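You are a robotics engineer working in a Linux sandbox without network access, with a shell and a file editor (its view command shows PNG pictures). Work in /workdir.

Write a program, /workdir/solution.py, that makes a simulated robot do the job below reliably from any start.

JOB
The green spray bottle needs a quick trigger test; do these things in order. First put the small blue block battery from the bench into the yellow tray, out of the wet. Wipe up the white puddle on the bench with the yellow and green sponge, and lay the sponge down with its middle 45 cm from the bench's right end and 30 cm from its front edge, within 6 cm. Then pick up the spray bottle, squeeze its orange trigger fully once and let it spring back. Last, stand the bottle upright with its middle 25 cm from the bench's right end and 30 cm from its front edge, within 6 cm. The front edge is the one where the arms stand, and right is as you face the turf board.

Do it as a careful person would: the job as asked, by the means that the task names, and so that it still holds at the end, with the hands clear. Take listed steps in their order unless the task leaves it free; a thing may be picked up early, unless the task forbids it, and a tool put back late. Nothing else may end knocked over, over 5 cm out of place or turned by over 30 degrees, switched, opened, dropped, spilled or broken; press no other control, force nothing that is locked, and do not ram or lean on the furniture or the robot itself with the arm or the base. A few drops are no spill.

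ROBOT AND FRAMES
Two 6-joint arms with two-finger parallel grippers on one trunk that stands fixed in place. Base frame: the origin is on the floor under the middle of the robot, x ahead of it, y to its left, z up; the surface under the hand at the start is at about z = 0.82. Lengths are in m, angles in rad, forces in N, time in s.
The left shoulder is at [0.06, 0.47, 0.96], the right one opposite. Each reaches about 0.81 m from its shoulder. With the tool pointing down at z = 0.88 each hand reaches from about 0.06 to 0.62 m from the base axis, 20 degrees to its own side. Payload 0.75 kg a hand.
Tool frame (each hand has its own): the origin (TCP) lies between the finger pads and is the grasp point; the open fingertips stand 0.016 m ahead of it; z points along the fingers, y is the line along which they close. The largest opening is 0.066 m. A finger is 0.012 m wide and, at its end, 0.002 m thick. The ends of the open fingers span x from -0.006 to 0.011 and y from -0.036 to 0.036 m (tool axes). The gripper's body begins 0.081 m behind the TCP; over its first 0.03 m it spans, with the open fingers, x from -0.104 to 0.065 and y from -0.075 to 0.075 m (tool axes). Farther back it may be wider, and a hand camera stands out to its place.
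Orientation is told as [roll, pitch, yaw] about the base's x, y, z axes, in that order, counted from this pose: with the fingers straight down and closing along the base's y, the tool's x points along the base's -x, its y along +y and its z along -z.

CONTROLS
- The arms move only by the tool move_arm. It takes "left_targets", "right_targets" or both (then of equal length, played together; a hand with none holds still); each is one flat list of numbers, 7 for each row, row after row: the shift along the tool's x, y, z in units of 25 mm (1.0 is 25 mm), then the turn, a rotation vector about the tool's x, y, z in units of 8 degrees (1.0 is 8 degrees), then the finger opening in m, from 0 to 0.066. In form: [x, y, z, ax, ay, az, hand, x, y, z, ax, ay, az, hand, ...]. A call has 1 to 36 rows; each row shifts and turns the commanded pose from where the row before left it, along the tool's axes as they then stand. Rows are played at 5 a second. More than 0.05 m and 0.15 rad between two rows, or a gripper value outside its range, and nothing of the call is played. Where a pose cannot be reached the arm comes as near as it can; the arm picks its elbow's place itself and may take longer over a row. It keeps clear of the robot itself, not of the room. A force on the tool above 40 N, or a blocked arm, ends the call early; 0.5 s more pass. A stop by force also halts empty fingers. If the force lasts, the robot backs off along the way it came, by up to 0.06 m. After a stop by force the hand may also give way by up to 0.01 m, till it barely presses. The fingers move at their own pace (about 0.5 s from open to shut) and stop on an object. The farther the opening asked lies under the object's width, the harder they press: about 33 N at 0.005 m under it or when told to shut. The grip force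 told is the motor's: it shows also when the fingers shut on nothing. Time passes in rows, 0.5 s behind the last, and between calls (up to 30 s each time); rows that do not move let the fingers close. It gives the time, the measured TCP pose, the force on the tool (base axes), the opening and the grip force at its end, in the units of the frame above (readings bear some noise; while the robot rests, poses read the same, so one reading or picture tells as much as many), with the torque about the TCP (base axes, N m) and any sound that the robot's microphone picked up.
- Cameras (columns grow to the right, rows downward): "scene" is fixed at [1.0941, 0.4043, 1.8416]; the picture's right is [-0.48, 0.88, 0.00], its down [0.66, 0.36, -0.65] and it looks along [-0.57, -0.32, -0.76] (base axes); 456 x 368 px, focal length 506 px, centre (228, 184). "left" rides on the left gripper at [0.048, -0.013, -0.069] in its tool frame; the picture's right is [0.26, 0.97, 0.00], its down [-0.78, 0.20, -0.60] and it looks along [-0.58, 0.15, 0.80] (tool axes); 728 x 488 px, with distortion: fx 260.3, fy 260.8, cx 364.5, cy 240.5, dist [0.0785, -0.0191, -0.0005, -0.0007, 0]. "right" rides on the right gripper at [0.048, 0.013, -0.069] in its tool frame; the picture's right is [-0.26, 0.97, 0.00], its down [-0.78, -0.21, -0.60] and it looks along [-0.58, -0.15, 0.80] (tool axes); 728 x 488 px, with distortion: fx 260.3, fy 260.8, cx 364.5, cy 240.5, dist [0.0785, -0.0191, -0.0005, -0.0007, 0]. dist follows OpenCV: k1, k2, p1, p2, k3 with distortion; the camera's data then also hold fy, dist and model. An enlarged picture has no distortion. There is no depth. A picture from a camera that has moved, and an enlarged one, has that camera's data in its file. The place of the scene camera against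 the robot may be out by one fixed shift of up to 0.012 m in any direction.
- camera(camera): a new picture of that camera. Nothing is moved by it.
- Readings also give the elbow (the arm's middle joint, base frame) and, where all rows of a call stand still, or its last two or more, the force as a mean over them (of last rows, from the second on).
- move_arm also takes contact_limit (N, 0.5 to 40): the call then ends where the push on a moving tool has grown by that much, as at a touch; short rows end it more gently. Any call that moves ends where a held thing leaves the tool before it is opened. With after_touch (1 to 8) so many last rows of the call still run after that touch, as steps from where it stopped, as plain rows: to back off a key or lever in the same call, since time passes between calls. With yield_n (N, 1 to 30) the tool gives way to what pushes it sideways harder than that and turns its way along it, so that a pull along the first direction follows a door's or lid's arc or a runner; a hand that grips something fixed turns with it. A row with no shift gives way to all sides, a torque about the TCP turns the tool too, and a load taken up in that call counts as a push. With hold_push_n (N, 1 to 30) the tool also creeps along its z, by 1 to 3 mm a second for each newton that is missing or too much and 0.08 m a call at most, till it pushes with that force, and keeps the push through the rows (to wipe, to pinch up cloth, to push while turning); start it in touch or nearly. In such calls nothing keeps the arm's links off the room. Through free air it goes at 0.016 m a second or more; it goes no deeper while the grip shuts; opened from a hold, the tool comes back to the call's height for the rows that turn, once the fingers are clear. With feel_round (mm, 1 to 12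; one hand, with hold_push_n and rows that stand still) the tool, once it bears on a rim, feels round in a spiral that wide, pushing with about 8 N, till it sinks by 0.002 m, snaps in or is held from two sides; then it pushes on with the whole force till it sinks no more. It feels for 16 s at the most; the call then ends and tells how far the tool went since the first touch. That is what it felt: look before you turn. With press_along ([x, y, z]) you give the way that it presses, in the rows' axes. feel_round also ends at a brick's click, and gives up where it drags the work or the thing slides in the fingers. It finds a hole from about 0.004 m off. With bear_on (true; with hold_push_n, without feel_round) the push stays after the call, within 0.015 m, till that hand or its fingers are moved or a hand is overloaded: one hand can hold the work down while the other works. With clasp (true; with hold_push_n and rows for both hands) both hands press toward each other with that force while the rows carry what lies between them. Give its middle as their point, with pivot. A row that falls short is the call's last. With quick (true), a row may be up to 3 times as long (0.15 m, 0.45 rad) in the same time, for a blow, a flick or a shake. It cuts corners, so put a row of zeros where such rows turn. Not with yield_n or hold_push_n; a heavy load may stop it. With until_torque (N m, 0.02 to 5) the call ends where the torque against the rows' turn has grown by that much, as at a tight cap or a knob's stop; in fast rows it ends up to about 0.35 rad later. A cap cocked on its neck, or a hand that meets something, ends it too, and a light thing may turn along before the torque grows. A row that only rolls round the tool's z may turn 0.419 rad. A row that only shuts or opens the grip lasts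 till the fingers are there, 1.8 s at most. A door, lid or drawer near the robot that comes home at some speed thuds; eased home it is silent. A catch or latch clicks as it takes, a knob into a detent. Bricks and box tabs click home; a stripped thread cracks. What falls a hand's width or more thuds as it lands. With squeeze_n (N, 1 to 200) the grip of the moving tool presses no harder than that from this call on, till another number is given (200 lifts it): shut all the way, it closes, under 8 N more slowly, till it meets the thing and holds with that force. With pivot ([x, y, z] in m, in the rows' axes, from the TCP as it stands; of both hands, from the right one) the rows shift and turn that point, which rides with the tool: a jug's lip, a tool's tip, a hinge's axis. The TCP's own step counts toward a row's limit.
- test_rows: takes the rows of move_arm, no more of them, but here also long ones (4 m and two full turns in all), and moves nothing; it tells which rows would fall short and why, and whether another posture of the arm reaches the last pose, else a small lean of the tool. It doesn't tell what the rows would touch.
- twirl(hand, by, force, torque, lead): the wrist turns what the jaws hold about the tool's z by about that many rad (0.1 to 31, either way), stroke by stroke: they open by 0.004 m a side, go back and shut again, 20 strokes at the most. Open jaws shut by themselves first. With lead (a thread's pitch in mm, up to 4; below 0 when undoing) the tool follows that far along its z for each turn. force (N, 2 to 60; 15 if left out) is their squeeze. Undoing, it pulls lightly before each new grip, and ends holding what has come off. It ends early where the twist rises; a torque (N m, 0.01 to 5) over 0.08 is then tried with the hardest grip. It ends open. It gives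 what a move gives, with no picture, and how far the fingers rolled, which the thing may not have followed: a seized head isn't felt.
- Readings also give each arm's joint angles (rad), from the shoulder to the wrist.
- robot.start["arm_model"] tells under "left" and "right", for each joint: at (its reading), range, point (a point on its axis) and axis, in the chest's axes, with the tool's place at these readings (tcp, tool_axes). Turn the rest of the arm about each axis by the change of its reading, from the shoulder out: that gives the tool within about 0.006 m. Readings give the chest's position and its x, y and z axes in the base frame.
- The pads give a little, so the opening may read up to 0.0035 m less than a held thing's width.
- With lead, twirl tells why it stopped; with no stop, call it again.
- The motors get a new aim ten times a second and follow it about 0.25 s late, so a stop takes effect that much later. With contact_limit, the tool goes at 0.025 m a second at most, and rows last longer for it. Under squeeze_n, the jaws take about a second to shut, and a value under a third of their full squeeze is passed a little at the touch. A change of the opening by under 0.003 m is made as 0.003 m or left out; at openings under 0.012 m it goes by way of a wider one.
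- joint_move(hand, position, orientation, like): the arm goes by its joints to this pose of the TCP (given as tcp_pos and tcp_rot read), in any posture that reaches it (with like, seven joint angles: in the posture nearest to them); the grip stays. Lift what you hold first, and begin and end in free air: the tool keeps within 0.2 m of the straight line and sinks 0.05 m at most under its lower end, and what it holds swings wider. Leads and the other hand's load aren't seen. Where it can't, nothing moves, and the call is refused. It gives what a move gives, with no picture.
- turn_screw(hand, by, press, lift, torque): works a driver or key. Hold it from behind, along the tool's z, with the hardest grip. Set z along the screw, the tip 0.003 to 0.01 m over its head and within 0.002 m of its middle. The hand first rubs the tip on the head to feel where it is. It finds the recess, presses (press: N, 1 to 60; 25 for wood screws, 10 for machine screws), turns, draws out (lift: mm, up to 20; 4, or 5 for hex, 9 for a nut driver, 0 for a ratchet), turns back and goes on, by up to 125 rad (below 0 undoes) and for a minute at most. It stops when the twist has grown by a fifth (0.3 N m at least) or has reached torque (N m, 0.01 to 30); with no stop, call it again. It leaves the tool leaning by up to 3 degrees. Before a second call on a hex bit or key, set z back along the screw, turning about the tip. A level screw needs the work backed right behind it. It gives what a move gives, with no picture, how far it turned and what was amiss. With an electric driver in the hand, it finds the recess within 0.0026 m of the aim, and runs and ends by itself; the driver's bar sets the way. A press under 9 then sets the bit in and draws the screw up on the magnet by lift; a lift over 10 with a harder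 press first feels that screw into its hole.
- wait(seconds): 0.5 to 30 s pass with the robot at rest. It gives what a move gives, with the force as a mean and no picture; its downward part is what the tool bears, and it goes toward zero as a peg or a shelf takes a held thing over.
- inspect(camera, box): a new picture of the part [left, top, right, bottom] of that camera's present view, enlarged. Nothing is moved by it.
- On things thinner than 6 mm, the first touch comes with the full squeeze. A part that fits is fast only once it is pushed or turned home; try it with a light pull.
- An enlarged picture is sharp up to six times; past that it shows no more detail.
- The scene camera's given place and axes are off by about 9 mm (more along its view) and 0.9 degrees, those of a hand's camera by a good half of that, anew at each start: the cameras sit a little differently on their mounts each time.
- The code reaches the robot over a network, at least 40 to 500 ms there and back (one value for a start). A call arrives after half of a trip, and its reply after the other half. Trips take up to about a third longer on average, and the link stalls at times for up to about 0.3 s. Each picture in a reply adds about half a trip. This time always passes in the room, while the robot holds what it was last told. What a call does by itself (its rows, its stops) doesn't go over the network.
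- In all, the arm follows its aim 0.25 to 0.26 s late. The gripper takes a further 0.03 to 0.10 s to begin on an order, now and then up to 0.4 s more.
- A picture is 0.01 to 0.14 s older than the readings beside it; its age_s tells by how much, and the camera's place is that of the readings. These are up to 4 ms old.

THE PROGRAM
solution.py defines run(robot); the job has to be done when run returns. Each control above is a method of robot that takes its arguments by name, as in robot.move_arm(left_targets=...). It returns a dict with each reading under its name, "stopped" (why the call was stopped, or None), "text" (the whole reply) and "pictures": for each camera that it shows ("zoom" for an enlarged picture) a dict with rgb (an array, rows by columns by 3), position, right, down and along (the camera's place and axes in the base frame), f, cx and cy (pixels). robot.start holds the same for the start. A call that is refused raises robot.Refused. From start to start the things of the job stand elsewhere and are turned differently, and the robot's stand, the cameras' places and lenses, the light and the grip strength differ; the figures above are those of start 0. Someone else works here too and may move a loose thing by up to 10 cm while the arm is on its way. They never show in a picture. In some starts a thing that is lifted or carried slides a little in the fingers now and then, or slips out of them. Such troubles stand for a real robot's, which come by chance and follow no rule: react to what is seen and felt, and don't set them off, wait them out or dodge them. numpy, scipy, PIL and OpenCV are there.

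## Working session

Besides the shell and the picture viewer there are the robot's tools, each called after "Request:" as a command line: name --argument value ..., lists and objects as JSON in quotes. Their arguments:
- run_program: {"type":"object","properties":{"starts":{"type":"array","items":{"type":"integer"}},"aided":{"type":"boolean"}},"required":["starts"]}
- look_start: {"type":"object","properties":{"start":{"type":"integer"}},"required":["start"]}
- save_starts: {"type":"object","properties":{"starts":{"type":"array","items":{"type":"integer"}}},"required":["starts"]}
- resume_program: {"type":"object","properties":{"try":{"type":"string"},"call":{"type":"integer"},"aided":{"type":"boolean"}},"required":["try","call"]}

Start 0 reads:
time: 0.0
left_tcp_pos: [0.3146, 0.1623, 1.046]
left_tcp_rot: [0.009, 0.007, 0.0]
left_ft_force: [0.0, 0.7, -0.3]
left_ft_torque: [-0.04, 0.06, -0.03]
left_grip_width: 0.066
left_gripper_force: 0.0
left_joint angles: [0.88, 0.143, 0.0, 1.436, 0.0, 1.574, 0.878]
left_elbow: [0.125, 0.3919, 1.2479]
right_tcp_pos: [0.2766, -0.0872, 1.0711]
right_tcp_rot: [-0.01, 0.005, 0.002]
right_ft_force: [-0.9, -1.3, -0.3]
right_ft_torque: [-0.01, 0.01, 0.0]
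right_grip_width: 0.066
right_gripper_force: 0.1
right_joint angles: [1.056, 0.3, 0.0, 1.131, 0.0, 1.723, 1.054]
right_elbow: [0.132, -0.343, 1.229]
chest position: [-0.0, 0.0001, 0.9601]
chest axes: [[1.0, -0.0002, 0.0], [0.0002, 1.0, 0.0], [0.0, 0.0, 1.0]]
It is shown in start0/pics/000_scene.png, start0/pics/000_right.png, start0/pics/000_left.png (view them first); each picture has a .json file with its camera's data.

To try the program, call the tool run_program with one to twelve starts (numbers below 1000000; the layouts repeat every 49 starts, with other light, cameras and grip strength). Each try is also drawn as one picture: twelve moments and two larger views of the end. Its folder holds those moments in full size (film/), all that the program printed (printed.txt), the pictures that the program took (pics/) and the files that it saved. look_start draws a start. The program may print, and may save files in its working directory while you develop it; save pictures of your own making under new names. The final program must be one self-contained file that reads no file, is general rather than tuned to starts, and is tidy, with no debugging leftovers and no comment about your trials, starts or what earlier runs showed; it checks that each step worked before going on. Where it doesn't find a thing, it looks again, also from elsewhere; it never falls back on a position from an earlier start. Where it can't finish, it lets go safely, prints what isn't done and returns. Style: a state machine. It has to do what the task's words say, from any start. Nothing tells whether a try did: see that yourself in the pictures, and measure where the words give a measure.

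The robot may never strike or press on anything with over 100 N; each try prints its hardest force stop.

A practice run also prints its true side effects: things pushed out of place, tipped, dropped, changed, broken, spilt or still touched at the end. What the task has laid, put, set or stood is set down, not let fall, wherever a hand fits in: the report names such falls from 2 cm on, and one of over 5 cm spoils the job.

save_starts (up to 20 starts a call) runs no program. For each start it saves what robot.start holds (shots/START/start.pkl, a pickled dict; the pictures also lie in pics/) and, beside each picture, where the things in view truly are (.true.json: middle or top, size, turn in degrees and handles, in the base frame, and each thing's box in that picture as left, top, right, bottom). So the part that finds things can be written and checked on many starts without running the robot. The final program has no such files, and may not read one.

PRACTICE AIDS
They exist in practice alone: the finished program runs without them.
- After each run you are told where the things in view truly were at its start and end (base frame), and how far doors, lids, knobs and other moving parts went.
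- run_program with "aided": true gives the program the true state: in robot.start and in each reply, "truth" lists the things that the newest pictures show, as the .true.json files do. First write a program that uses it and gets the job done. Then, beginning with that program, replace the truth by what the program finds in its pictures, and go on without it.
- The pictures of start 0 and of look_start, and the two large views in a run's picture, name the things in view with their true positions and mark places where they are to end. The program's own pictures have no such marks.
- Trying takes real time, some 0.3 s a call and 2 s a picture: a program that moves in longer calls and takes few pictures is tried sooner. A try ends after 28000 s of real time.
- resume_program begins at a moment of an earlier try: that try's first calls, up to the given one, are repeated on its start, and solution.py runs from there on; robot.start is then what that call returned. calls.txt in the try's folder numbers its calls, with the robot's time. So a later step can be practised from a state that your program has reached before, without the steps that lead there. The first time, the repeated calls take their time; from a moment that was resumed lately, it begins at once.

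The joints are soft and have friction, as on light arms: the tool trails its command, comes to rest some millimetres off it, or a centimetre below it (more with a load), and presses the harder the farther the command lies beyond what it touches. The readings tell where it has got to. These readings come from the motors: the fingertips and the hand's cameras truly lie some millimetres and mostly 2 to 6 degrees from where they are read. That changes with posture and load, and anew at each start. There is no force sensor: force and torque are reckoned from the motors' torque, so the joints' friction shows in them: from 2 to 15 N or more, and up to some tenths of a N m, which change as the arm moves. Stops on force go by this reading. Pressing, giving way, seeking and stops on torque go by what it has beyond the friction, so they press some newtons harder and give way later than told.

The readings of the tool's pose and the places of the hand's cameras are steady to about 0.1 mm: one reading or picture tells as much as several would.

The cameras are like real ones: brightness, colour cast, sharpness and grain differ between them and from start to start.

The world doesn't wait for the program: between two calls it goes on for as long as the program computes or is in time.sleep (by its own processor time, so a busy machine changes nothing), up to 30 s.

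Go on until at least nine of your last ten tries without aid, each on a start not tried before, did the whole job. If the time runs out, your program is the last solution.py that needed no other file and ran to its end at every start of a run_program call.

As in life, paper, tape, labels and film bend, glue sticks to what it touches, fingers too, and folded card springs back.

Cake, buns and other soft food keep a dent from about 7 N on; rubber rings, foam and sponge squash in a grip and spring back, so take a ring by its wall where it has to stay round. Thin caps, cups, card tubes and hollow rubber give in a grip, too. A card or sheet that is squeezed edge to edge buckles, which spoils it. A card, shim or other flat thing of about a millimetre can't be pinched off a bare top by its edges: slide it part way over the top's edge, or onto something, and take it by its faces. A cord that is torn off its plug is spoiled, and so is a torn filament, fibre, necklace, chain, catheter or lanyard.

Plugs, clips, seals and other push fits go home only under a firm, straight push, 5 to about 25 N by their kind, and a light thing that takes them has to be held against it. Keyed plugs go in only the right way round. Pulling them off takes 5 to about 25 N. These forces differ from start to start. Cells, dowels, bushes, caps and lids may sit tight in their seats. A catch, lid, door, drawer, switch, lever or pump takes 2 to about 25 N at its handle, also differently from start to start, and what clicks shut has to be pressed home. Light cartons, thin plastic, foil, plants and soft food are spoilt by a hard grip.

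```bash
cd /workdir; ls -laR . | head -50; nproc; free -g; python3 -c "import numpy, scipy, cv2, PIL; print(numpy.__version__, scipy.__version__, cv2.__version__, PIL.__version__)"; for f in start0/pics/*.json; do echo $f; cat $f; echo; done
```

```text
.:
total 16
drwxr-xr-x  4 agent agent 4096 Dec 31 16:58 .
drwxr-xr-x 22 root  root  4096 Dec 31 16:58 ..
drwxr-xr-x  2 agent agent 4096 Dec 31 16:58 pics
drwxr-xr-x  3 agent agent 4096 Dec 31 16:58 start0

./pics:
total 8
drwxr-xr-x 2 agent agent 4096 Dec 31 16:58 .
drwxr-xr-x 4 agent agent 4096 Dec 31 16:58 ..

./start0:
total 12
drwxr-xr-x 3 agent agent 4096 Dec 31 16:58 .
drwxr-xr-x 4 agent agent 4096 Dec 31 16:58 ..
drwxr-xr-x 2 agent agent 4096 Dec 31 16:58 pics

./start0/pics:
total 1272
drwxr-xr-x 2 agent agent   4096 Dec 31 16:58 .
drwxr-xr-x 3 agent agent   4096 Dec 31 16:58 ..
-rw-r--r-- 1 agent agent    278 Jan  1  1970 000_left.json
-rw-r--r-- 1 agent agent 530311 Jan  1  1970 000_left.png
-rw-r--r-- 1 agent agent    280 Jan  1  1970 000_right.json
-rw-r--r-- 1 agent agent 435369 Jan  1  1970 000_right.png
-rw-r--r-- 1 agent agent    197 Jan  1  1970 000_scene.json
-rw-r--r-- 1 agent agent 310269 Jan  1  1970 000_scene.png
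2
               total        used        free      shared  buff/cache   available
Mem:               3           0           3           0           0           3
Swap:              0           0           0
2.3.5 1.16.1 4.12.0 12.3.0
start0/pics/000_left.json
{"position": [0.2678, 0.1501, 1.1158], "right": [-0.2547, 0.9669, 0.0112], "down": [0.7808, 0.1988, 0.5923], "along": [0.5704, 0.1597, -0.8057], "f": 260.3, "cx": 364.5, "cy": 240.5, "fy": 260.8, "dist": [0.0785, -0.0191, -0.0005, -0.0007, 0], "model": "radial", "age_s": 0.129}
start0/pics/000_right.json
{"position": [0.2283, -0.0738, 1.141], "right": [0.2556, 0.9668, -0.0117], "down": [0.7797, -0.1989, 0.5937], "along": [0.5716, -0.1608, -0.8046], "f": 260.3, "cx": 364.5, "cy": 240.5, "fy": 260.8, "dist": [0.0785, -0.0191, -0.0005, -0.0007, 0], "model": "radial", "age_s": 0.134}
start0/pics/000_scene.json
{"position": [1.0941, 0.4043, 1.8416], "right": [-0.4815, 0.8764, 0.0], "down": [0.6625, 0.364, -0.6547], "along": [-0.5738, -0.3152, -0.7559], "f": 505.5, "cx": 228.0, "cy": 184.0, "age_s": 0.125}
```

View /workdir/start0/pics/000_scene.png

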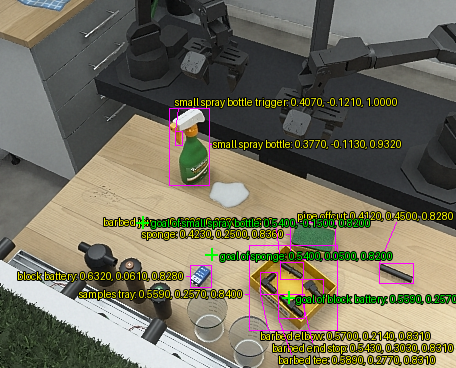

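View /workdir/start0/pics/000_right.png

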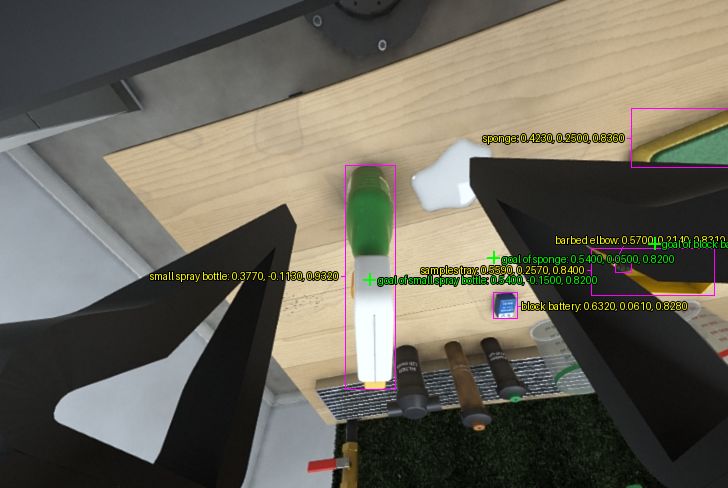

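View /workdir/start0/pics/000_left.png

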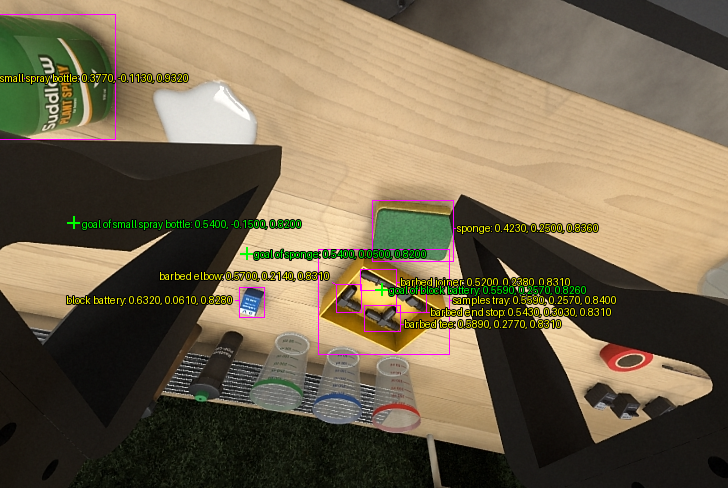

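Request:
save_starts --starts '[0,1,2,3,4,5,6,7,8,9,10,11,12,13,14,15,16,17,18,19]'

```text
shots/0: start.pkl, pics/000_scene.true.json, pics/000_right.true.json, pics/000_left.true.json
shots/1: start.pkl, pics/000_scene.true.json, pics/000_right.true.json, pics/000_left.true.json
shots/2: start.pkl, pics/000_scene.true.json, pics/000_right.true.json, pics/000_left.true.json
shots/3: start.pkl, pics/000_scene.true.json, pics/000_right.true.json, pics/000_left.true.json
shots/4: start.pkl, pics/000_scene.true.json, pics/000_right.true.json, pics/000_left.true.json
shots/5: start.pkl, pics/000_scene.true.json, pics/000_right.true.json, pics/000_left.true.json
shots/6: start.pkl, pics/000_scene.true.json, pics/000_right.true.json, pics/000_left.true.json
shots/7: start.pkl, pics/000_scene.true.json, pics/000_right.true.json, pics/000_left.true.json
shots/8: start.pkl, pics/000_scene.true.json, pics/000_right.true.json, pics/000_left.true.json
shots/9: start.pkl, pics/000_scene.true.json, pics/000_right.true.json, pics/000_left.true.json
shots/10: start.pkl, pics/000_scene.true.json, pics/000_right.true.json, pics/000_left.true.json
shots/11: start.pkl, pics/000_scene.true.json, pics/000_right.true.json, pics/000_left.true.json
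shots/12: start.pkl, pics/000_scene.true.json, pics/000_right.true.json, pics/000_left.true.json
shots/13: start.pkl, pics/000_scene.true.json, pics/000_right.true.json, pics/000_left.true.json
shots/14: start.pkl, pics/000_scene.true.json, pics/000_right.true.json, pics/000_left.true.json
shots/15: start.pkl, pics/000_scene.true.json, pics/000_right.true.json, pics/000_left.true.json
shots/16: start.pkl, pics/000_scene.true.json, pics/000_right.true.json, pics/000_left.true.json
shots/17: start.pkl, pics/000_scene.true.json, pics/000_right.true.json, pics/000_left.true.json
shots/18: start.pkl, pics/000_scene.true.json, pics/000_right.true.json, pics/000_left.true.json
shots/19: start.pkl, pics/000_scene.true.json, pics/000_right.true.json, pics/000_left.true.json
```

```bash
cd /workdir; ls -R shots/0; cat shots/0/pics/000_scene.true.json; echo; python3 -c "
import pickle
s=pickle.load(open('shots/0/start.pkl','rb'))
for k,v in s.items():
    if k=='pictures':
        for c,p in v.items(): print(c,{a:(b if a!='rgb' else b.shape) for a,b in p.items()})
    else: print(k,':',v)
"
```

```text
shots/0:
pics
start.pkl

shots/0/pics:
000_left.json
000_left.png
000_left.true.json
000_right.json
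000_right.png
000_right.true.json
000_scene.json
000_scene.png
000_scene.true.json
{"time_s": 0.0, "things": [{"name": "block battery", "centre": [0.632, 0.061, 0.828], "size": [0.026, 0.048, 0.017], "yaw": -97.0, "tilt": 0, "foot_top_z": [0.82, 0.837], "box": [190, 265, 211, 287]}, {"name": "samples tray", "centre": [0.559, 0.257, 0.84], "size": [0.15, 0.12, 0.04], "yaw": 73.0, "tilt": 0, "foot_top_z": [0.82, 0.86], "box": [249, 245, 337, 330]}, {"name": "sponge", "centre": [0.423, 0.25, 0.836], "corners": [[0.461, 0.212, 0.823], [0.444, 0.3, 0.823], [0.385, 0.288, 0.837], [0.402, 0.2, 0.849]], "top_z": 0.852, "box": [290, 222, 335, 259]}, {"name": "bench top", "top": [0.615, 0.37, 0.82], "size": [1.48, 0.25], "yaw": -90.0}, {"name": "small spray bottle trigger", "centre": [0.407, -0.121, 1.0], "handles": [[0.414, -0.122, 0.995]], "moves": "turns", "axis": [0.25, 0.97, 0.0], "pivot": [0.403, -0.12, 1.023], "now": -0.0, "shut_open": [0.0, 20.0], "box": [175, 131, 182, 145]}, {"name": "small spray bottle", "centre": [0.377, -0.113, 0.932], "size": [0.099, 0.052, 0.225], "yaw": 166.0, "tilt": 0, "foot_top_z": [0.82, 1.045], "box": [169, 108, 209, 185]}, {"name": "barbed joiner", "centre": [0.52, 0.238, 0.831], "size": [0.056, 0.016, 0.016], "yaw": 81.0, "tilt": 0, "foot_top_z": [0.823, 0.839], "box": [280, 262, 303, 279]}, {"name": "barbed elbow", "centre": [0.57, 0.214, 0.831], "size": [0.04, 0.04, 0.016], "yaw": 73.0, "tilt": 0, "foot_top_z": [0.823, 0.839], "box": [260, 272, 277, 294]}, {"name": "barbed end stop", "centre": [0.543, 0.303, 0.831], "size": [0.05, 0.026, 0.016], "yaw": 63.0, "tilt": 0, "foot_top_z": [0.823, 0.839], "box": [302, 279, 323, 301]}, {"name": "barbed tee", "centre": [0.589, 0.277, 0.831], "size": [0.064, 0.04, 0.016], "yaw": 73.0, "tilt": 0, "foot_top_z":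 [0.823, 0.839], "box": [278, 294, 304, 318]}, {"name": "pipe offcut", "centre": [0.412, 0.45, 0.828], "size": [0.075, 0.016, 0.016], "yaw": -90.0, "tilt": 0, "foot_top_z": [0.82, 0.836], "box": [379, 263, 413, 283]}]}
stopped : None
text : time: 0.0
left_tcp_pos: [0.3146, 0.1623, 1.046]
left_tcp_rot: [0.009, 0.007, 0.0]
left_ft_force: [0.0, 0.7, -0.3]
left_ft_torque: [-0.04, 0.06, -0.03]
left_grip_width: 0.066
left_gripper_force: 0.0
left_joint angles: [0.88, 0.143, 0.0, 1.436, 0.0, 1.574, 0.878]
left_elbow: [0.125, 0.3919, 1.2479]
right_tcp_pos: [0.2766, -0.0872, 1.0711]
right_tcp_rot: [-0.01, 0.005, 0.002]
right_ft_force: [-0.9, -1.3, -0.3]
right_ft_torque: [-0.01, 0.01, 0.0]
right_grip_width: 0.066
right_gripper_force: 0.1
right_joint angles: [1.056, 0.3, 0.0, 1.131, 0.0, 1.723, 1.054]
right_elbow: [0.132, -0.343, 1.229]
chest position: [-0.0, 0.0001, 0.9601]
chest axes: [[1.0, -0.0002, 0.0], [0.0002, 1.0, 0.0], [0.0, 0.0, 1.0]]
time : 0.0
left_tcp_pos : [0.3146, 0.1623, 1.046]
left_tcp_rot : [0.009, 0.007, 0.0]
left_ft_force : [0.0, 0.7, -0.3]
left_ft_torque : [-0.04, 0.06, -0.03]
left_grip_width : 0.066
left_gripper_force : 0.0
left_joint angles : [0.88, 0.143, 0.0, 1.436, 0.0, 1.574, 0.878]
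left_elbow : [0.125, 0.3919, 1.2479]
right_tcp_pos : [0.2766, -0.0872, 1.0711]
right_tcp_rot : [-0.01, 0.005, 0.002]
right_ft_force : [-0.9, -1.3, -0.3]
right_ft_torque : [-0.01, 0.01, 0.0]
right_grip_width : 0.066
right_gripper_force : 0.1
right_joint angles : [1.056, 0.3, 0.0, 1.131, 0.0, 1.723, 1.054]
right_elbow : [0.132, -0.343, 1.229]
chest position : [-0.0, 0.0001, 0.9601]
chest axes : [[1.0, -0.0002, 0.0], [0.0002, 1.0, 0.0], [0.0, 0.0, 1.0]]
scene {'position': array([1.0941, 0.4043, 1.8416]), 'right': array([-0.4815,  0.8764,  0.    ]), 'down': array([ 0.6625,  0.364 , -0.6547]), 'along': array([-0.5738, -0.3152, -0.7559]), 'f': 505.5, 'cx': 228.0, 'cy': 184.0, 'age_s': 0.125, 'rgb': (368, 456, 3)}
right {'position': array([ 0.2283, -0.0738,  1.141 ]), 'right': array([ 0.2556,  0.9668, -0.0117]), 'down': array([ 0.7797, -0.1989,  0.5937]), 'along': array([ 0.5716, -0.1608, -0.8046]), 'f': 260.3, 'cx': 364.5, 'cy': 240.5, 'fy': 260.8, 'dist': array([ 0.0785, -0.0191, -0.0005, -0.0007,  0.    ]), 'model': 'radial', 'age_s': 0.134, 'rgb': (488, 728, 3)}
left {'position': array([0.2678, 0.1501, 1.1158]), 'right': array([-0.2547,  0.9669,  0.0112]), 'down': array([0.7808, 0.1988, 0.5923]), 'along': array([ 0.5704,  0.1597, -0.8057]), 'f': 260.3, 'cx': 364.5, 'cy': 240.5, 'fy': 260.8, 'dist': array([ 0.0785, -0.0191, -0.0005, -0.0007,  0.    ]), 'model': 'radial', 'age_s': 0.129, 'rgb': (488, 728, 3)}
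arm_model : {'left': {'at': [0.87895, 0.14312, 0.0, 1.43693, 0.00035, 1.57429, 0.87738], 'range': [[-3.05433, 3.05433], [-1.81514, 1.22173], [0.0, 0.0], [0.03491, 3.10669], [-3.05433, 3.05433], [-1.8326, 2.19911], [-3.05433, 3.05433]], 'point': [[0.06, 0.47, -0.048], [0.06, 0.47, 0.0], [0.06, 0.47, 0.0], [0.1249, 0.3917, 0.2884], [0.2525, 0.2377, 0.2866], [0.3163, 0.1607, 0.2857], [0.3154, 0.1617, 0.181]], 'axis': [[0.0, 0.0, -1.0], [0.77, 0.638, 0.0], [0.0, 0.0, 0.0], [0.77, 0.638, 0.0], [-0.638, 0.77, 0.0092], [0.77, 0.638, -0.0004], [0.0084, -0.0095, 0.9999]], 'slides': [False, False, False, False, False, False, False], 'tcp': [0.3147, 0.1626, 0.086], 'tool_axes': [[-1.0, 0.0006, 0.0076], [0.0007, 1.0, 0.0095], [-0.0076, 0.0095, -0.9999]]}, 'right': {'at': [1.05575, 0.2995, 0.0, 1.1315, 0.0007, 1.72316, 1.05383], 'range': [[-3.05433, 3.05433], [-1.81514, 1.22173], [0.0, 0.0], [0.03491, 3.10669], [-3.05433, 3.05433], [-1.8326, 2.19911], [-3.05433, 3.05433]], 'point': [[0.06, -0.47, -0.0481], [0.06, -0.47, 0.0], [0.06, -0.47, 0.0], [0.1316, -0.3435, 0.2691], [0.2292, -0.1711, 0.2969], [0.278, -0.0849, 0.3109], [0.2773, -0.086, 0.2061]], 'axis': [[0.0, 0.0, 1.0], [-0.8702, 0.4926, 0.0], [0.0, 0.0, 0.0], [-0.8702, 0.4926, 0.0], [0.4878, 0.8618, 0.1393], [-0.8703, 0.4925, 0.0006], [-0.0068, -0.0107, -0.9999]], 'slides': [False, False, False, False, False, False, False], 'tcp': [0.2767, -0.087, 0.1111], 'tool_axes': [[-1.0, -0.0012, 0.006], [-0.0013, 0.9999, -0.0106], [-0.006, -0.0107, -0.9999]]}}
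```

Request:
save_starts --starts '[20,21,22,23,24,25,26,27,28,29,30,31,32,33,34,35,36,37,38,39]'

```text
shots/20: start.pkl, pics/000_scene.true.json, pics/000_right.true.json, pics/000_left.true.json
shots/21: start.pkl, pics/000_scene.true.json, pics/000_right.true.json, pics/000_left.true.json
shots/22: start.pkl, pics/000_scene.true.json, pics/000_right.true.json, pics/000_left.true.json
shots/23: start.pkl, pics/000_scene.true.json, pics/000_right.true.json, pics/000_left.true.json
shots/24: start.pkl, pics/000_scene.true.json, pics/000_right.true.json, pics/000_left.true.json
shots/25: start.pkl, pics/000_scene.true.json, pics/000_right.true.json, pics/000_left.true.json
shots/26: start.pkl, pics/000_scene.true.json, pics/000_right.true.json, pics/000_left.true.json
shots/27: start.pkl, pics/000_scene.true.json, pics/000_right.true.json, pics/000_left.true.json
shots/28: start.pkl, pics/000_scene.true.json, pics/000_right.true.json, pics/000_left.true.json
shots/29: start.pkl, pics/000_scene.true.json, pics/000_right.true.json, pics/000_left.true.json
start 30: the simulator could not run this start; take another
shots/31: start.pkl, pics/000_scene.true.json, pics/000_right.true.json, pics/000_left.true.json
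shots/32: start.pkl, pics/000_scene.true.json, pics/000_right.true.json, pics/000_left.true.json
shots/33: start.pkl, pics/000_scene.true.json, pics/000_right.true.json, pics/000_left.true.json
shots/34: start.pkl, pics/000_scene.true.json, pics/000_right.true.json, pics/000_left.true.json
shots/35: start.pkl, pics/000_scene.true.json, pics/000_right.true.json, pics/000_left.true.json
shots/36: start.pkl, pics/000_scene.true.json, pics/000_right.true.json, pics/000_left.true.json
shots/37: start.pkl, pics/000_scene.true.json, pics/000_right.true.json, pics/000_left.true.json
shots/38: start.pkl, pics/000_scene.true.json, pics/000_right.true.json, pics/000_left.true.json
shots/39: start.pkl, pics/000_scene.true.json, pics/000_right.true.json, pics/000_left.true.json
```

```bash
cd /workdir; cat > mont.py <<'E'
import sys, pickle, numpy as np
from PIL import Image, ImageDraw
def mont(ims, cols, out, labels=None):
    w=max(i.shape[1] for i in ims); h=max(i.shape[0] for i in ims)
    rows=(len(ims)+cols-1)//cols
    M=Image.new('RGB',(w*cols,h*rows))
    d=ImageDraw.Draw(M)
    for k,i in enumerate(ims):
        M.paste(Image.fromarray(i),((k%cols)*w,(k//cols)*h))
        if labels: d.text(((k%cols)*w+3,(k//cols)*h+3),str(labels[k]),fill=(255,255,0))
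    M.save(out)
if __name__=='__main__':
    a,b=int(sys.argv[1]),int(sys.argv[2]); cam=sys.argv[3]
    ims=[pickle.load(open(f'shots/{i}/start.pkl','rb'))[cam]['rgb'] for i in range(a,b)]
    mont(ims,int(sys.argv[4]),sys.argv[5],list(range(a,b)))
E
mkdir -p v; python3 mont.py 0 12 scene 4 v/m0.png; python3 mont.py 12 20 scene 4 v/m1.png
```

```text
Traceback (most recent call last):
  File "/workdir/mont.py", line 14, in <module>
    ims=[pickle.load(open(f'shots/{i}/start.pkl','rb'))[cam]['rgb'] for i in range(a,b)]
         ~~~~~~~~~~~~~~~~~~~~~~~~~~~~~~~~~~~~~~~~~~~~~~^^^^^
KeyError: 'scene'
Traceback (most recent call last):
  File "/workdir/mont.py", line 14, in <module>
    ims=[pickle.load(open(f'shots/{i}/start.pkl','rb'))[cam]['rgb'] for i in range(a,b)]
         ~~~~~~~~~~~~~~~~~~~~~~~~~~~~~~~~~~~~~~~~~~~~~~^^^^^
KeyError: 'scene'
```

View /workdir/v/m0.png

```text
The path /workdir/v/m0.png does not exist. Please provide a valid path.
```

```bash
cd /workdir; sed -i "s/'rb'))\[cam\]/'rb'))['pictures'][cam]/" mont.py; python3 mont.py 0 12 scene 4 v/m0.png; python3 mont.py 12 24 scene 4 v/m1.png; ls v
```

```text
m0.png
m1.png
```

View /workdir/v/m0.png

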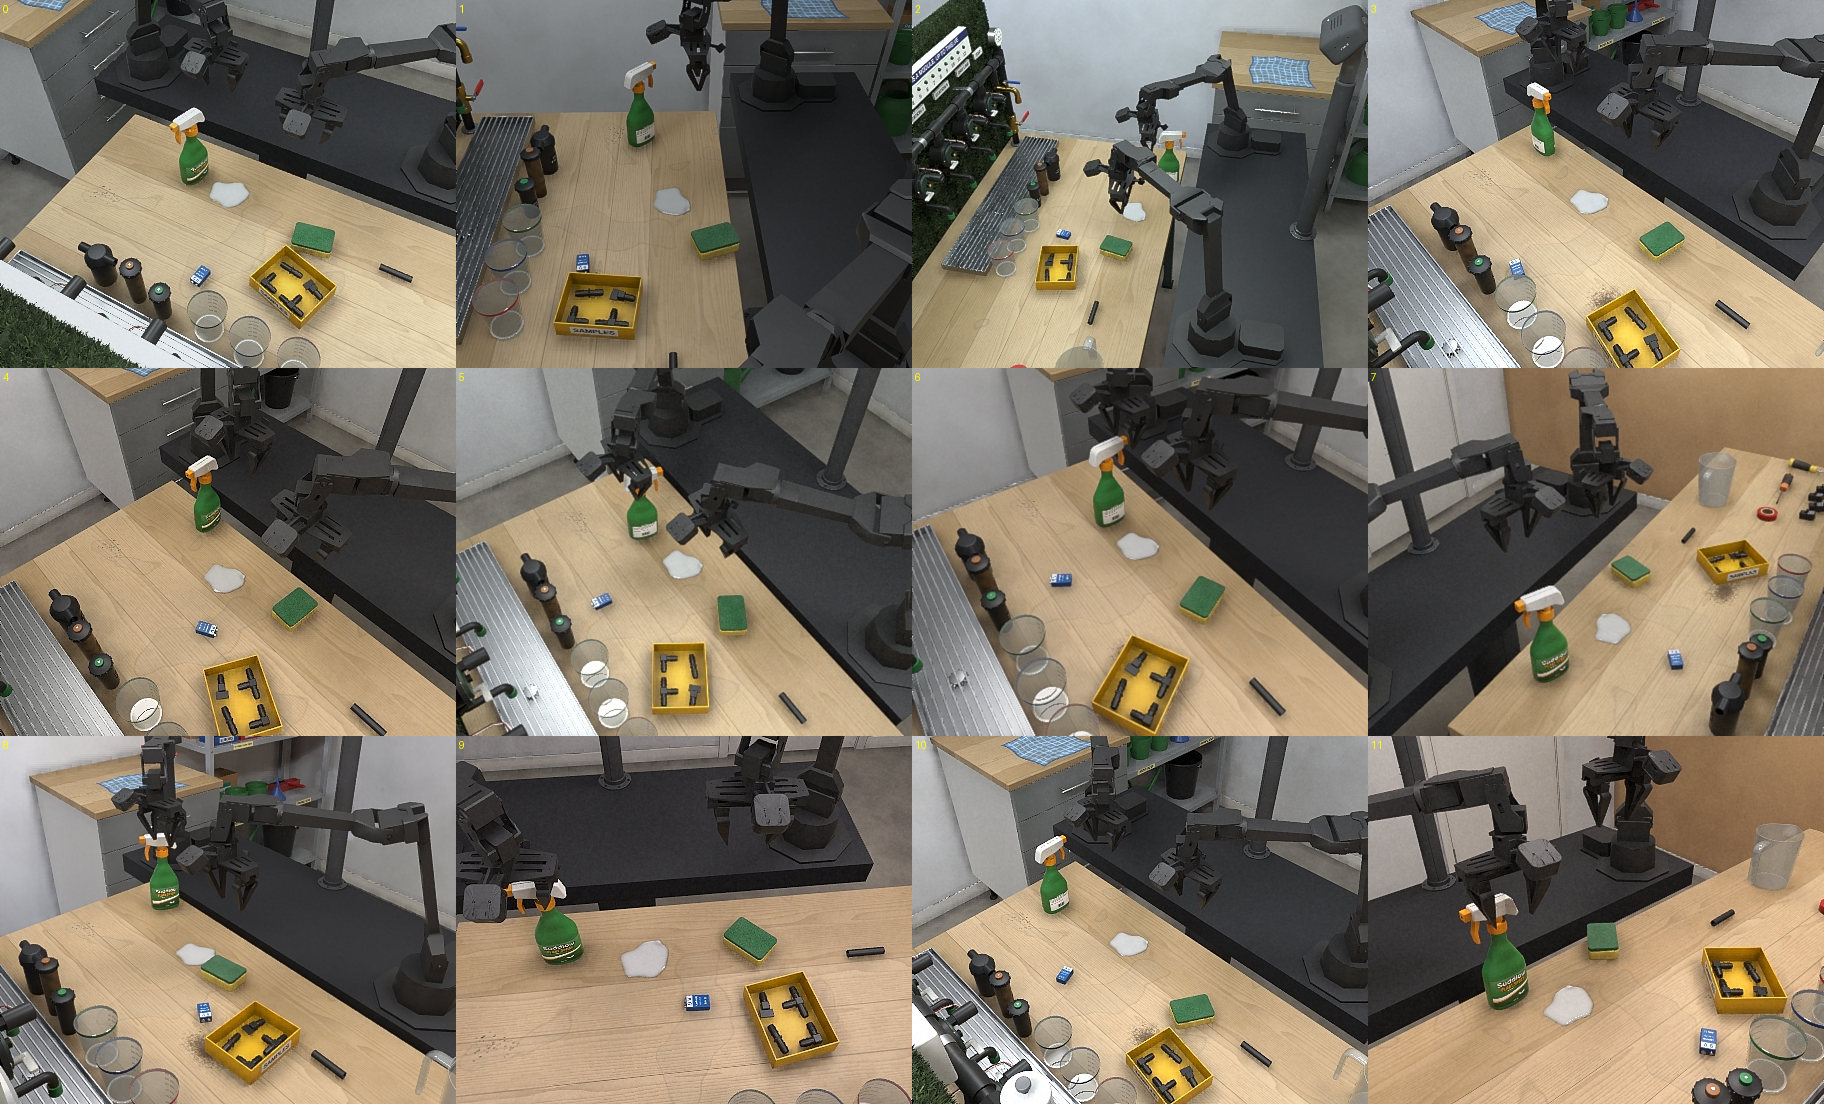

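Request:
save_starts --starts '[40,41,42,43,44,45,46,47,48,79,49,50,51]'

```text
shots/40: start.pkl, pics/000_scene.true.json, pics/000_right.true.json, pics/000_left.true.json
shots/41: start.pkl, pics/000_scene.true.json, pics/000_right.true.json, pics/000_left.true.json
shots/42: start.pkl, pics/000_scene.true.json, pics/000_right.true.json, pics/000_left.true.json
shots/43: start.pkl, pics/000_scene.true.json, pics/000_right.true.json, pics/000_left.true.json
shots/44: start.pkl, pics/000_scene.true.json, pics/000_right.true.json, pics/000_left.true.json
shots/45: start.pkl, pics/000_scene.true.json, pics/000_right.true.json, pics/000_left.true.json
shots/46: start.pkl, pics/000_scene.true.json, pics/000_right.true.json, pics/000_left.true.json
shots/47: start.pkl, pics/000_scene.true.json, pics/000_right.true.json, pics/000_left.true.json
shots/48: start.pkl, pics/000_scene.true.json, pics/000_right.true.json, pics/000_left.true.json
shots/79: start.pkl, pics/000_scene.true.json, pics/000_right.true.json, pics/000_left.true.json
start 49: the simulator could not run this start; take another
shots/50: start.pkl, pics/000_scene.true.json, pics/000_right.true.json, pics/000_left.true.json
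shots/51: start.pkl, pics/000_scene.true.json, pics/000_right.true.json, pics/000_left.true.json
```

```bash
cd /workdir; cat > tab.py <<'E'
import json,glob,pickle,os,numpy as np
def truth(i):
    T={}
    for c in ('scene','left','right'):
        for t in json.load(open(f'shots/{i}/pics/000_{c}.true.json'))['things']:
            T.setdefault(t['name'],t)
    return T
def ids(): return sorted(int(x) for x in os.listdir('shots') if os.path.exists(f'shots/{x}/start.pkl'))
if __name__=='__main__':
  names=set()
  for i in ids():
    T=truth(i); names|=set(T)
    s=pickle.load(open(f'shots/{i}/start.pkl','rb'))
    g=lambda n:(T[n]['centre'][:2],T[n].get('yaw')) if n in T else None
    b=T.get('bench top')
    print(i,'bat',g('block battery'),'tray',g('samples tray'),'sp',g('sponge')[0] if g('sponge') else None,'bot',g('small spray bottle'),'bench',(b['top'],b['size'],b['yaw']) if b else None)
  print(names)
E
python3 tab.py
```

```text
0 bat ([0.632, 0.061], -97.0) tray ([0.559, 0.257], 73.0) sp [0.423, 0.25] bot ([0.377, -0.113], 166.0) bench ([0.615, 0.37, 0.82], [1.48, 0.25], -90.0)
1 bat ([0.57, 0.2], 7.0) tray ([0.521, 0.311], 174.0) sp [0.284, 0.145] bot ([0.455, -0.259], 43.0) bench ([0.615, 0.37, 0.82], [1.48, 0.25], -90.0)
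2 bat ([0.59, 0.165], -96.0) tray ([0.557, 0.315], -78.0) sp [0.397, 0.197] bot ([0.279, -0.199], 10.0) bench ([0.615, 0.37, 0.82], [1.48, 0.25], -90.0)
3 bat ([0.65, 0.142], 159.0) tray ([0.583, 0.437], 77.0) sp [0.355, 0.33] bot ([0.326, -0.153], -94.0) bench ([0.615, 0.47, 0.82], [1.48, 0.25], -90.0)
4 bat ([0.509, 0.033], 29.0) tray ([0.566, 0.203], -117.0) sp [0.325, 0.137] bot ([0.291, -0.223], -173.0) bench ([0.615, 0.32, 0.82], [1.48, 0.25], -90.0)
5 bat ([0.56, -0.015], -95.0) tray ([0.515, 0.26], 57.0) sp [0.321, 0.198] bot ([0.347, -0.149], -15.0) bench ([0.565, 0.37, 0.82], [1.48, 0.25], -90.0)
6 bat ([0.585, -0.003], -122.0) tray ([0.579, 0.31], -151.0) sp [0.364, 0.223] bot ([0.373, -0.123], 2.0) bench ([0.615, 0.37, 0.82], [1.48, 0.25], -90.0)
7 bat ([0.602, -0.022], 36.0) tray ([0.589, 0.371], 49.0) sp [0.371, 0.198] bot ([0.382, -0.192], 67.0) bench ([0.665, 0.37, 0.82], [1.48, 0.25], -90.0)
8 bat ([0.454, 0.185], -30.0) tray ([0.437, 0.318], -175.0) sp [0.339, 0.115] bot ([0.258, -0.25], 159.0) bench ([0.565, 0.37, 0.82], [1.48, 0.25], -90.0)
9 bat ([0.493, 0.14], 176.0) tray ([0.546, 0.303], -170.0) sp [0.368, 0.266] bot ([0.35, -0.125], 98.0) bench ([0.615, 0.42, 0.82], [1.48, 0.25], -90.0)
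10 bat ([0.577, -0.03], 111.0) tray ([0.59, 0.343], 81.0) sp [0.438, 0.277] bot ([0.417, -0.262], 0.0) bench ([0.615, 0.37, 0.82], [1.48, 0.25], -90.0)
11 bat ([0.61, 0.119], -144.0) tray ([0.557, 0.285], -40.0) sp [0.283, 0.164] bot ([0.288, -0.086], 93.0) bench ([0.615, 0.37, 0.82], [1.48, 0.25], -90.0)
12 bat ([0.552, 0.005], 11.0) tray ([0.465, 0.371], 12.0) sp [0.372, 0.214] bot ([0.282, -0.07], -69.0) bench ([0.565, 0.42, 0.82], [1.48, 0.25], -90.0)
13 bat ([0.597, -0.063], 52.0) tray ([0.507, 0.232], 178.0) sp [0.293, 0.121] bot ([0.37, -0.217], -48.0) bench ([0.615, 0.27, 0.82], [1.48, 0.25], -90.0)
14 bat ([0.657, -0.1], -92.0) tray ([0.535, 0.265], 38.0) sp [0.315, 0.126] bot ([0.291, -0.246], -3.0) bench ([0.615, 0.27, 0.82], [1.48, 0.25], -90.0)
15 bat ([0.491, 0.142], 107.0) tray ([0.565, 0.272], 0.0) sp [0.321, 0.173] bot ([0.436, -0.194], -54.0) bench ([0.615, 0.37, 0.82], [1.48, 0.25], -90.0)
16 bat ([0.517, 0.109], -7.0) tray ([0.591, 0.239], 101.0) sp [0.3, 0.199] bot ([0.331, -0.21], -83.0) bench ([0.615, 0.37, 0.82], [1.48, 0.25], -90.0)
17 bat ([0.516, -0.091], -19.0) tray ([0.514, 0.284], -57.0) sp [0.408, 0.098] bot ([0.436, -0.284], -6.0) bench None
18 bat ([0.531, -0.01], -83.0) tray ([0.484, 0.313], 149.0) sp [0.299, 0.123] bot ([0.249, -0.138], -107.0) bench None
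19 bat ([0.612, 0.096], -100.0) tray ([0.544, 0.301], -157.0) sp [0.352, 0.251] bot ([0.334, -0.188], -53.0) bench ([0.615, 0.37, 0.82], [1.48, 0.25], -90.0)
20 bat ([0.582, -0.057], 158.0) tray ([0.58, 0.247], -3.0) sp [0.444, 0.091] bot ([0.278, -0.274], 81.0) bench ([0.615, 0.27, 0.82], [1.48, 0.25], -90.0)
21 bat ([0.618, 0.178], 91.0) tray ([0.643, 0.385], 80.0) sp [0.365, 0.175] bot ([0.408, -0.115], 172.0) bench ([0.665, 0.42, 0.82], [1.48, 0.25], -90.0)
22 bat ([0.512, 0.001], -127.0) tray ([0.515, 0.258], 11.0) sp [0.288, 0.143] bot ([0.317, -0.289], 7.0) bench ([0.615, 0.32, 0.82], [1.48, 0.25], -90.0)
23 bat ([0.632, 0.101], -90.0) tray ([0.585, 0.38], -126.0) sp [0.371, 0.319] bot ([0.281, -0.052], 85.0) bench ([0.615, 0.42, 0.82], [1.48, 0.25], -90.0)
24 bat ([0.543, -0.076], 46.0) tray ([0.549, 0.301], -88.0) sp [0.299, 0.154] bot ([0.459, -0.333], 130.0) bench None
25 bat ([0.603, 0.104], 29.0) tray ([0.465, 0.214], -103.0) sp [0.299, 0.252] bot ([0.306, -0.15], -55.0) bench ([0.565, 0.37, 0.82], [1.48, 0.25], -90.0)
26 bat ([0.625, 0.099], 84.0) tray ([0.548, 0.254], -156.0) sp [0.373, 0.199] bot ([0.346, -0.249], 30.0) bench ([0.615, 0.42, 0.82], [1.48, 0.25], -90.0)
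27 bat ([0.626, 0.046], 25.0) tray ([0.535, 0.225], -95.0) sp [0.282, 0.212] bot ([0.373, -0.226], -29.0) bench ([0.615, 0.37, 0.82], [1.48, 0.25], -90.0)
28 bat ([0.441, -0.065], -173.0) tray ([0.511, 0.261], 130.0) sp [0.315, 0.263] bot ([0.356, -0.14], 5.0) bench ([0.565, 0.37, 0.82], [1.48, 0.25], -90.0)
29 bat ([0.548, -0.049], -39.0) tray ([0.541, 0.364], -74.0) sp [0.465, 0.142] bot ([0.421, -0.121], 76.0) bench ([0.615, 0.37, 0.82], [1.48, 0.25], -90.0)
31 bat ([0.568, -0.033], -172.0) tray ([0.531, 0.249], 22.0) sp [0.314, 0.056] bot ([0.292, -0.218], 96.0) bench ([0.615, 0.32, 0.82], [1.48, 0.25], -90.0)
32 bat ([0.634, 0.074], -23.0) tray ([0.51, 0.339], -2.0) sp [0.281, 0.115] bot ([0.453, -0.232], 67.0) bench ([0.615, 0.37, 0.82], [1.48, 0.25], -90.0)
33 bat ([0.544, 0.005], 58.0) tray ([0.58, 0.275], -104.0) sp [0.379, 0.239] bot ([0.331, -0.243], -137.0) bench ([0.615, 0.32, 0.82], [1.48, 0.25], -90.0)
34 bat ([0.635, 0.108], -161.0) tray ([0.571, 0.339], 35.0) sp [0.411, 0.307] bot ([0.497, -0.078], 113.0) bench ([0.665, 0.42, 0.82], [1.48, 0.25], -90.0)
35 bat ([0.622, -0.123], -119.0) tray ([0.632, 0.274], 143.0) sp [0.352, 0.068] bot ([0.463, -0.2], -99.0) bench ([0.665, 0.32, 0.82], [1.48, 0.25], -90.0)
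36 bat ([0.51, 0.029], -37.0) tray ([0.436, 0.256], 11.0) sp [0.254, 0.217] bot ([0.315, -0.27], -53.0) bench None
37 bat ([0.662, -0.103], -90.0) tray ([0.485, 0.21], -168.0) sp [0.281, 0.056] bot ([0.283, -0.286], -149.0) bench ([0.615, 0.27, 0.82], [1.48, 0.25], -90.0)
38 bat ([0.572, 0.024], -111.0) tray ([0.528, 0.319], -61.0) sp [0.343, 0.167] bot ([0.367, -0.286], 40.0) bench ([0.615, 0.37, 0.82], [1.48, 0.25], -90.0)
39 bat ([0.652, 0.078], -82.0) tray ([0.54, 0.339], 0.0) sp [0.333, 0.218] bot ([0.448, -0.16], 49.0) bench ([0.665, 0.37, 0.82], [1.48, 0.25], -90.0)
40 bat ([0.63, 0.123], -41.0) tray ([0.565, 0.366], 76.0) sp [0.435, 0.182] bot ([0.293, -0.103], 160.0) bench None
41 bat ([0.543, -0.026], -167.0) tray ([0.62, 0.257], -73.0) sp [0.467, 0.235] bot ([0.415, -0.129], -81.0) bench ([0.665, 0.37, 0.82], [1.48, 0.25], -90.0)
42 bat ([0.537, -0.038], -6.0) tray ([0.485, 0.157], 106.0) sp [0.321, 0.133] bot ([0.394, -0.178], 87.0) bench ([0.565, 0.32, 0.82], [1.48, 0.25], -90.0)
43 bat ([0.492, -0.046], -166.0) tray ([0.486, 0.342], -116.0) sp [0.294, 0.192] bot ([0.309, -0.24], -28.0) bench ([0.615, 0.37, 0.82], [1.48, 0.25], -90.0)
44 bat ([0.565, 0.111], -42.0) tray ([0.547, 0.285], 83.0) sp [0.399, 0.221] bot ([0.268, -0.23], -18.0) bench ([0.565, 0.37, 0.82], [1.48, 0.25], -90.0)
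45 bat ([0.543, 0.081], 1.0) tray ([0.54, 0.35], 124.0) sp [0.347, 0.17] bot ([0.397, -0.118], 40.0) bench ([0.615, 0.37, 0.82], [1.48, 0.25], -90.0)
46 bat ([0.61, 0.178], 80.0) tray ([0.546, 0.379], -27.0) sp [0.373, 0.295] bot ([0.338, -0.077], 32.0) bench ([0.615, 0.42, 0.82], [1.48, 0.25], -90.0)
47 bat ([0.648, 0.097], 34.0) tray ([0.573, 0.227], -90.0) sp [0.405, 0.284] bot ([0.504, -0.215], -69.0) bench ([0.665, 0.37, 0.82], [1.48, 0.25], -90.0)
48 bat ([0.622, 0.226], -6.0) tray ([0.518, 0.398], -141.0) sp [0.322, 0.229] bot ([0.431, -0.1], 82.0) bench ([0.615, 0.42, 0.82], [1.48, 0.25], -90.0)
50 bat ([0.57, 0.2], 7.0) tray ([0.521, 0.311], 174.0) sp [0.284, 0.145] bot ([0.455, -0.259], 43.0) bench ([0.615, 0.37, 0.82], [1.48, 0.25], -90.0)
51 bat ([0.591, 0.165], -97.0) tray ([0.557, 0.315], -78.0) sp [0.397, 0.197] bot ([0.279, -0.2], 10.0) bench ([0.615, 0.37, 0.82], [1.48, 0.25], -90.0)
79 bat ([0.501, 0.055], 17.0) tray ([0.505, 0.263], -14.0) sp [0.372, 0.086] bot ([0.355, -0.27], -150.0) bench ([0.615, 0.32, 0.82], [1.48, 0.25], -90.0)
{'short pop-up sprinkler', 'barbed elbow', 'filter head', 'small spray bottle trigger', 'station module', 'barbed tee', 'sprinkler riser with the green nozzle', 'sprinkler riser with the brown nozzle', 'filter bowl', 'barbed end stop', 'cross screwdriver', 'samples tray', 'sponge', 'sprinkler cap with the brown nozzle', 'sprinkler cap with the green nozzle', 'measuring jug', 'pipe offcut', 'tall pop-up sprinkler', 'flat screwdriver', 'insulating tape', 'bench top', 'barbed joiner', 'small spray bottle', 'block battery', 'catch cup'}
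```

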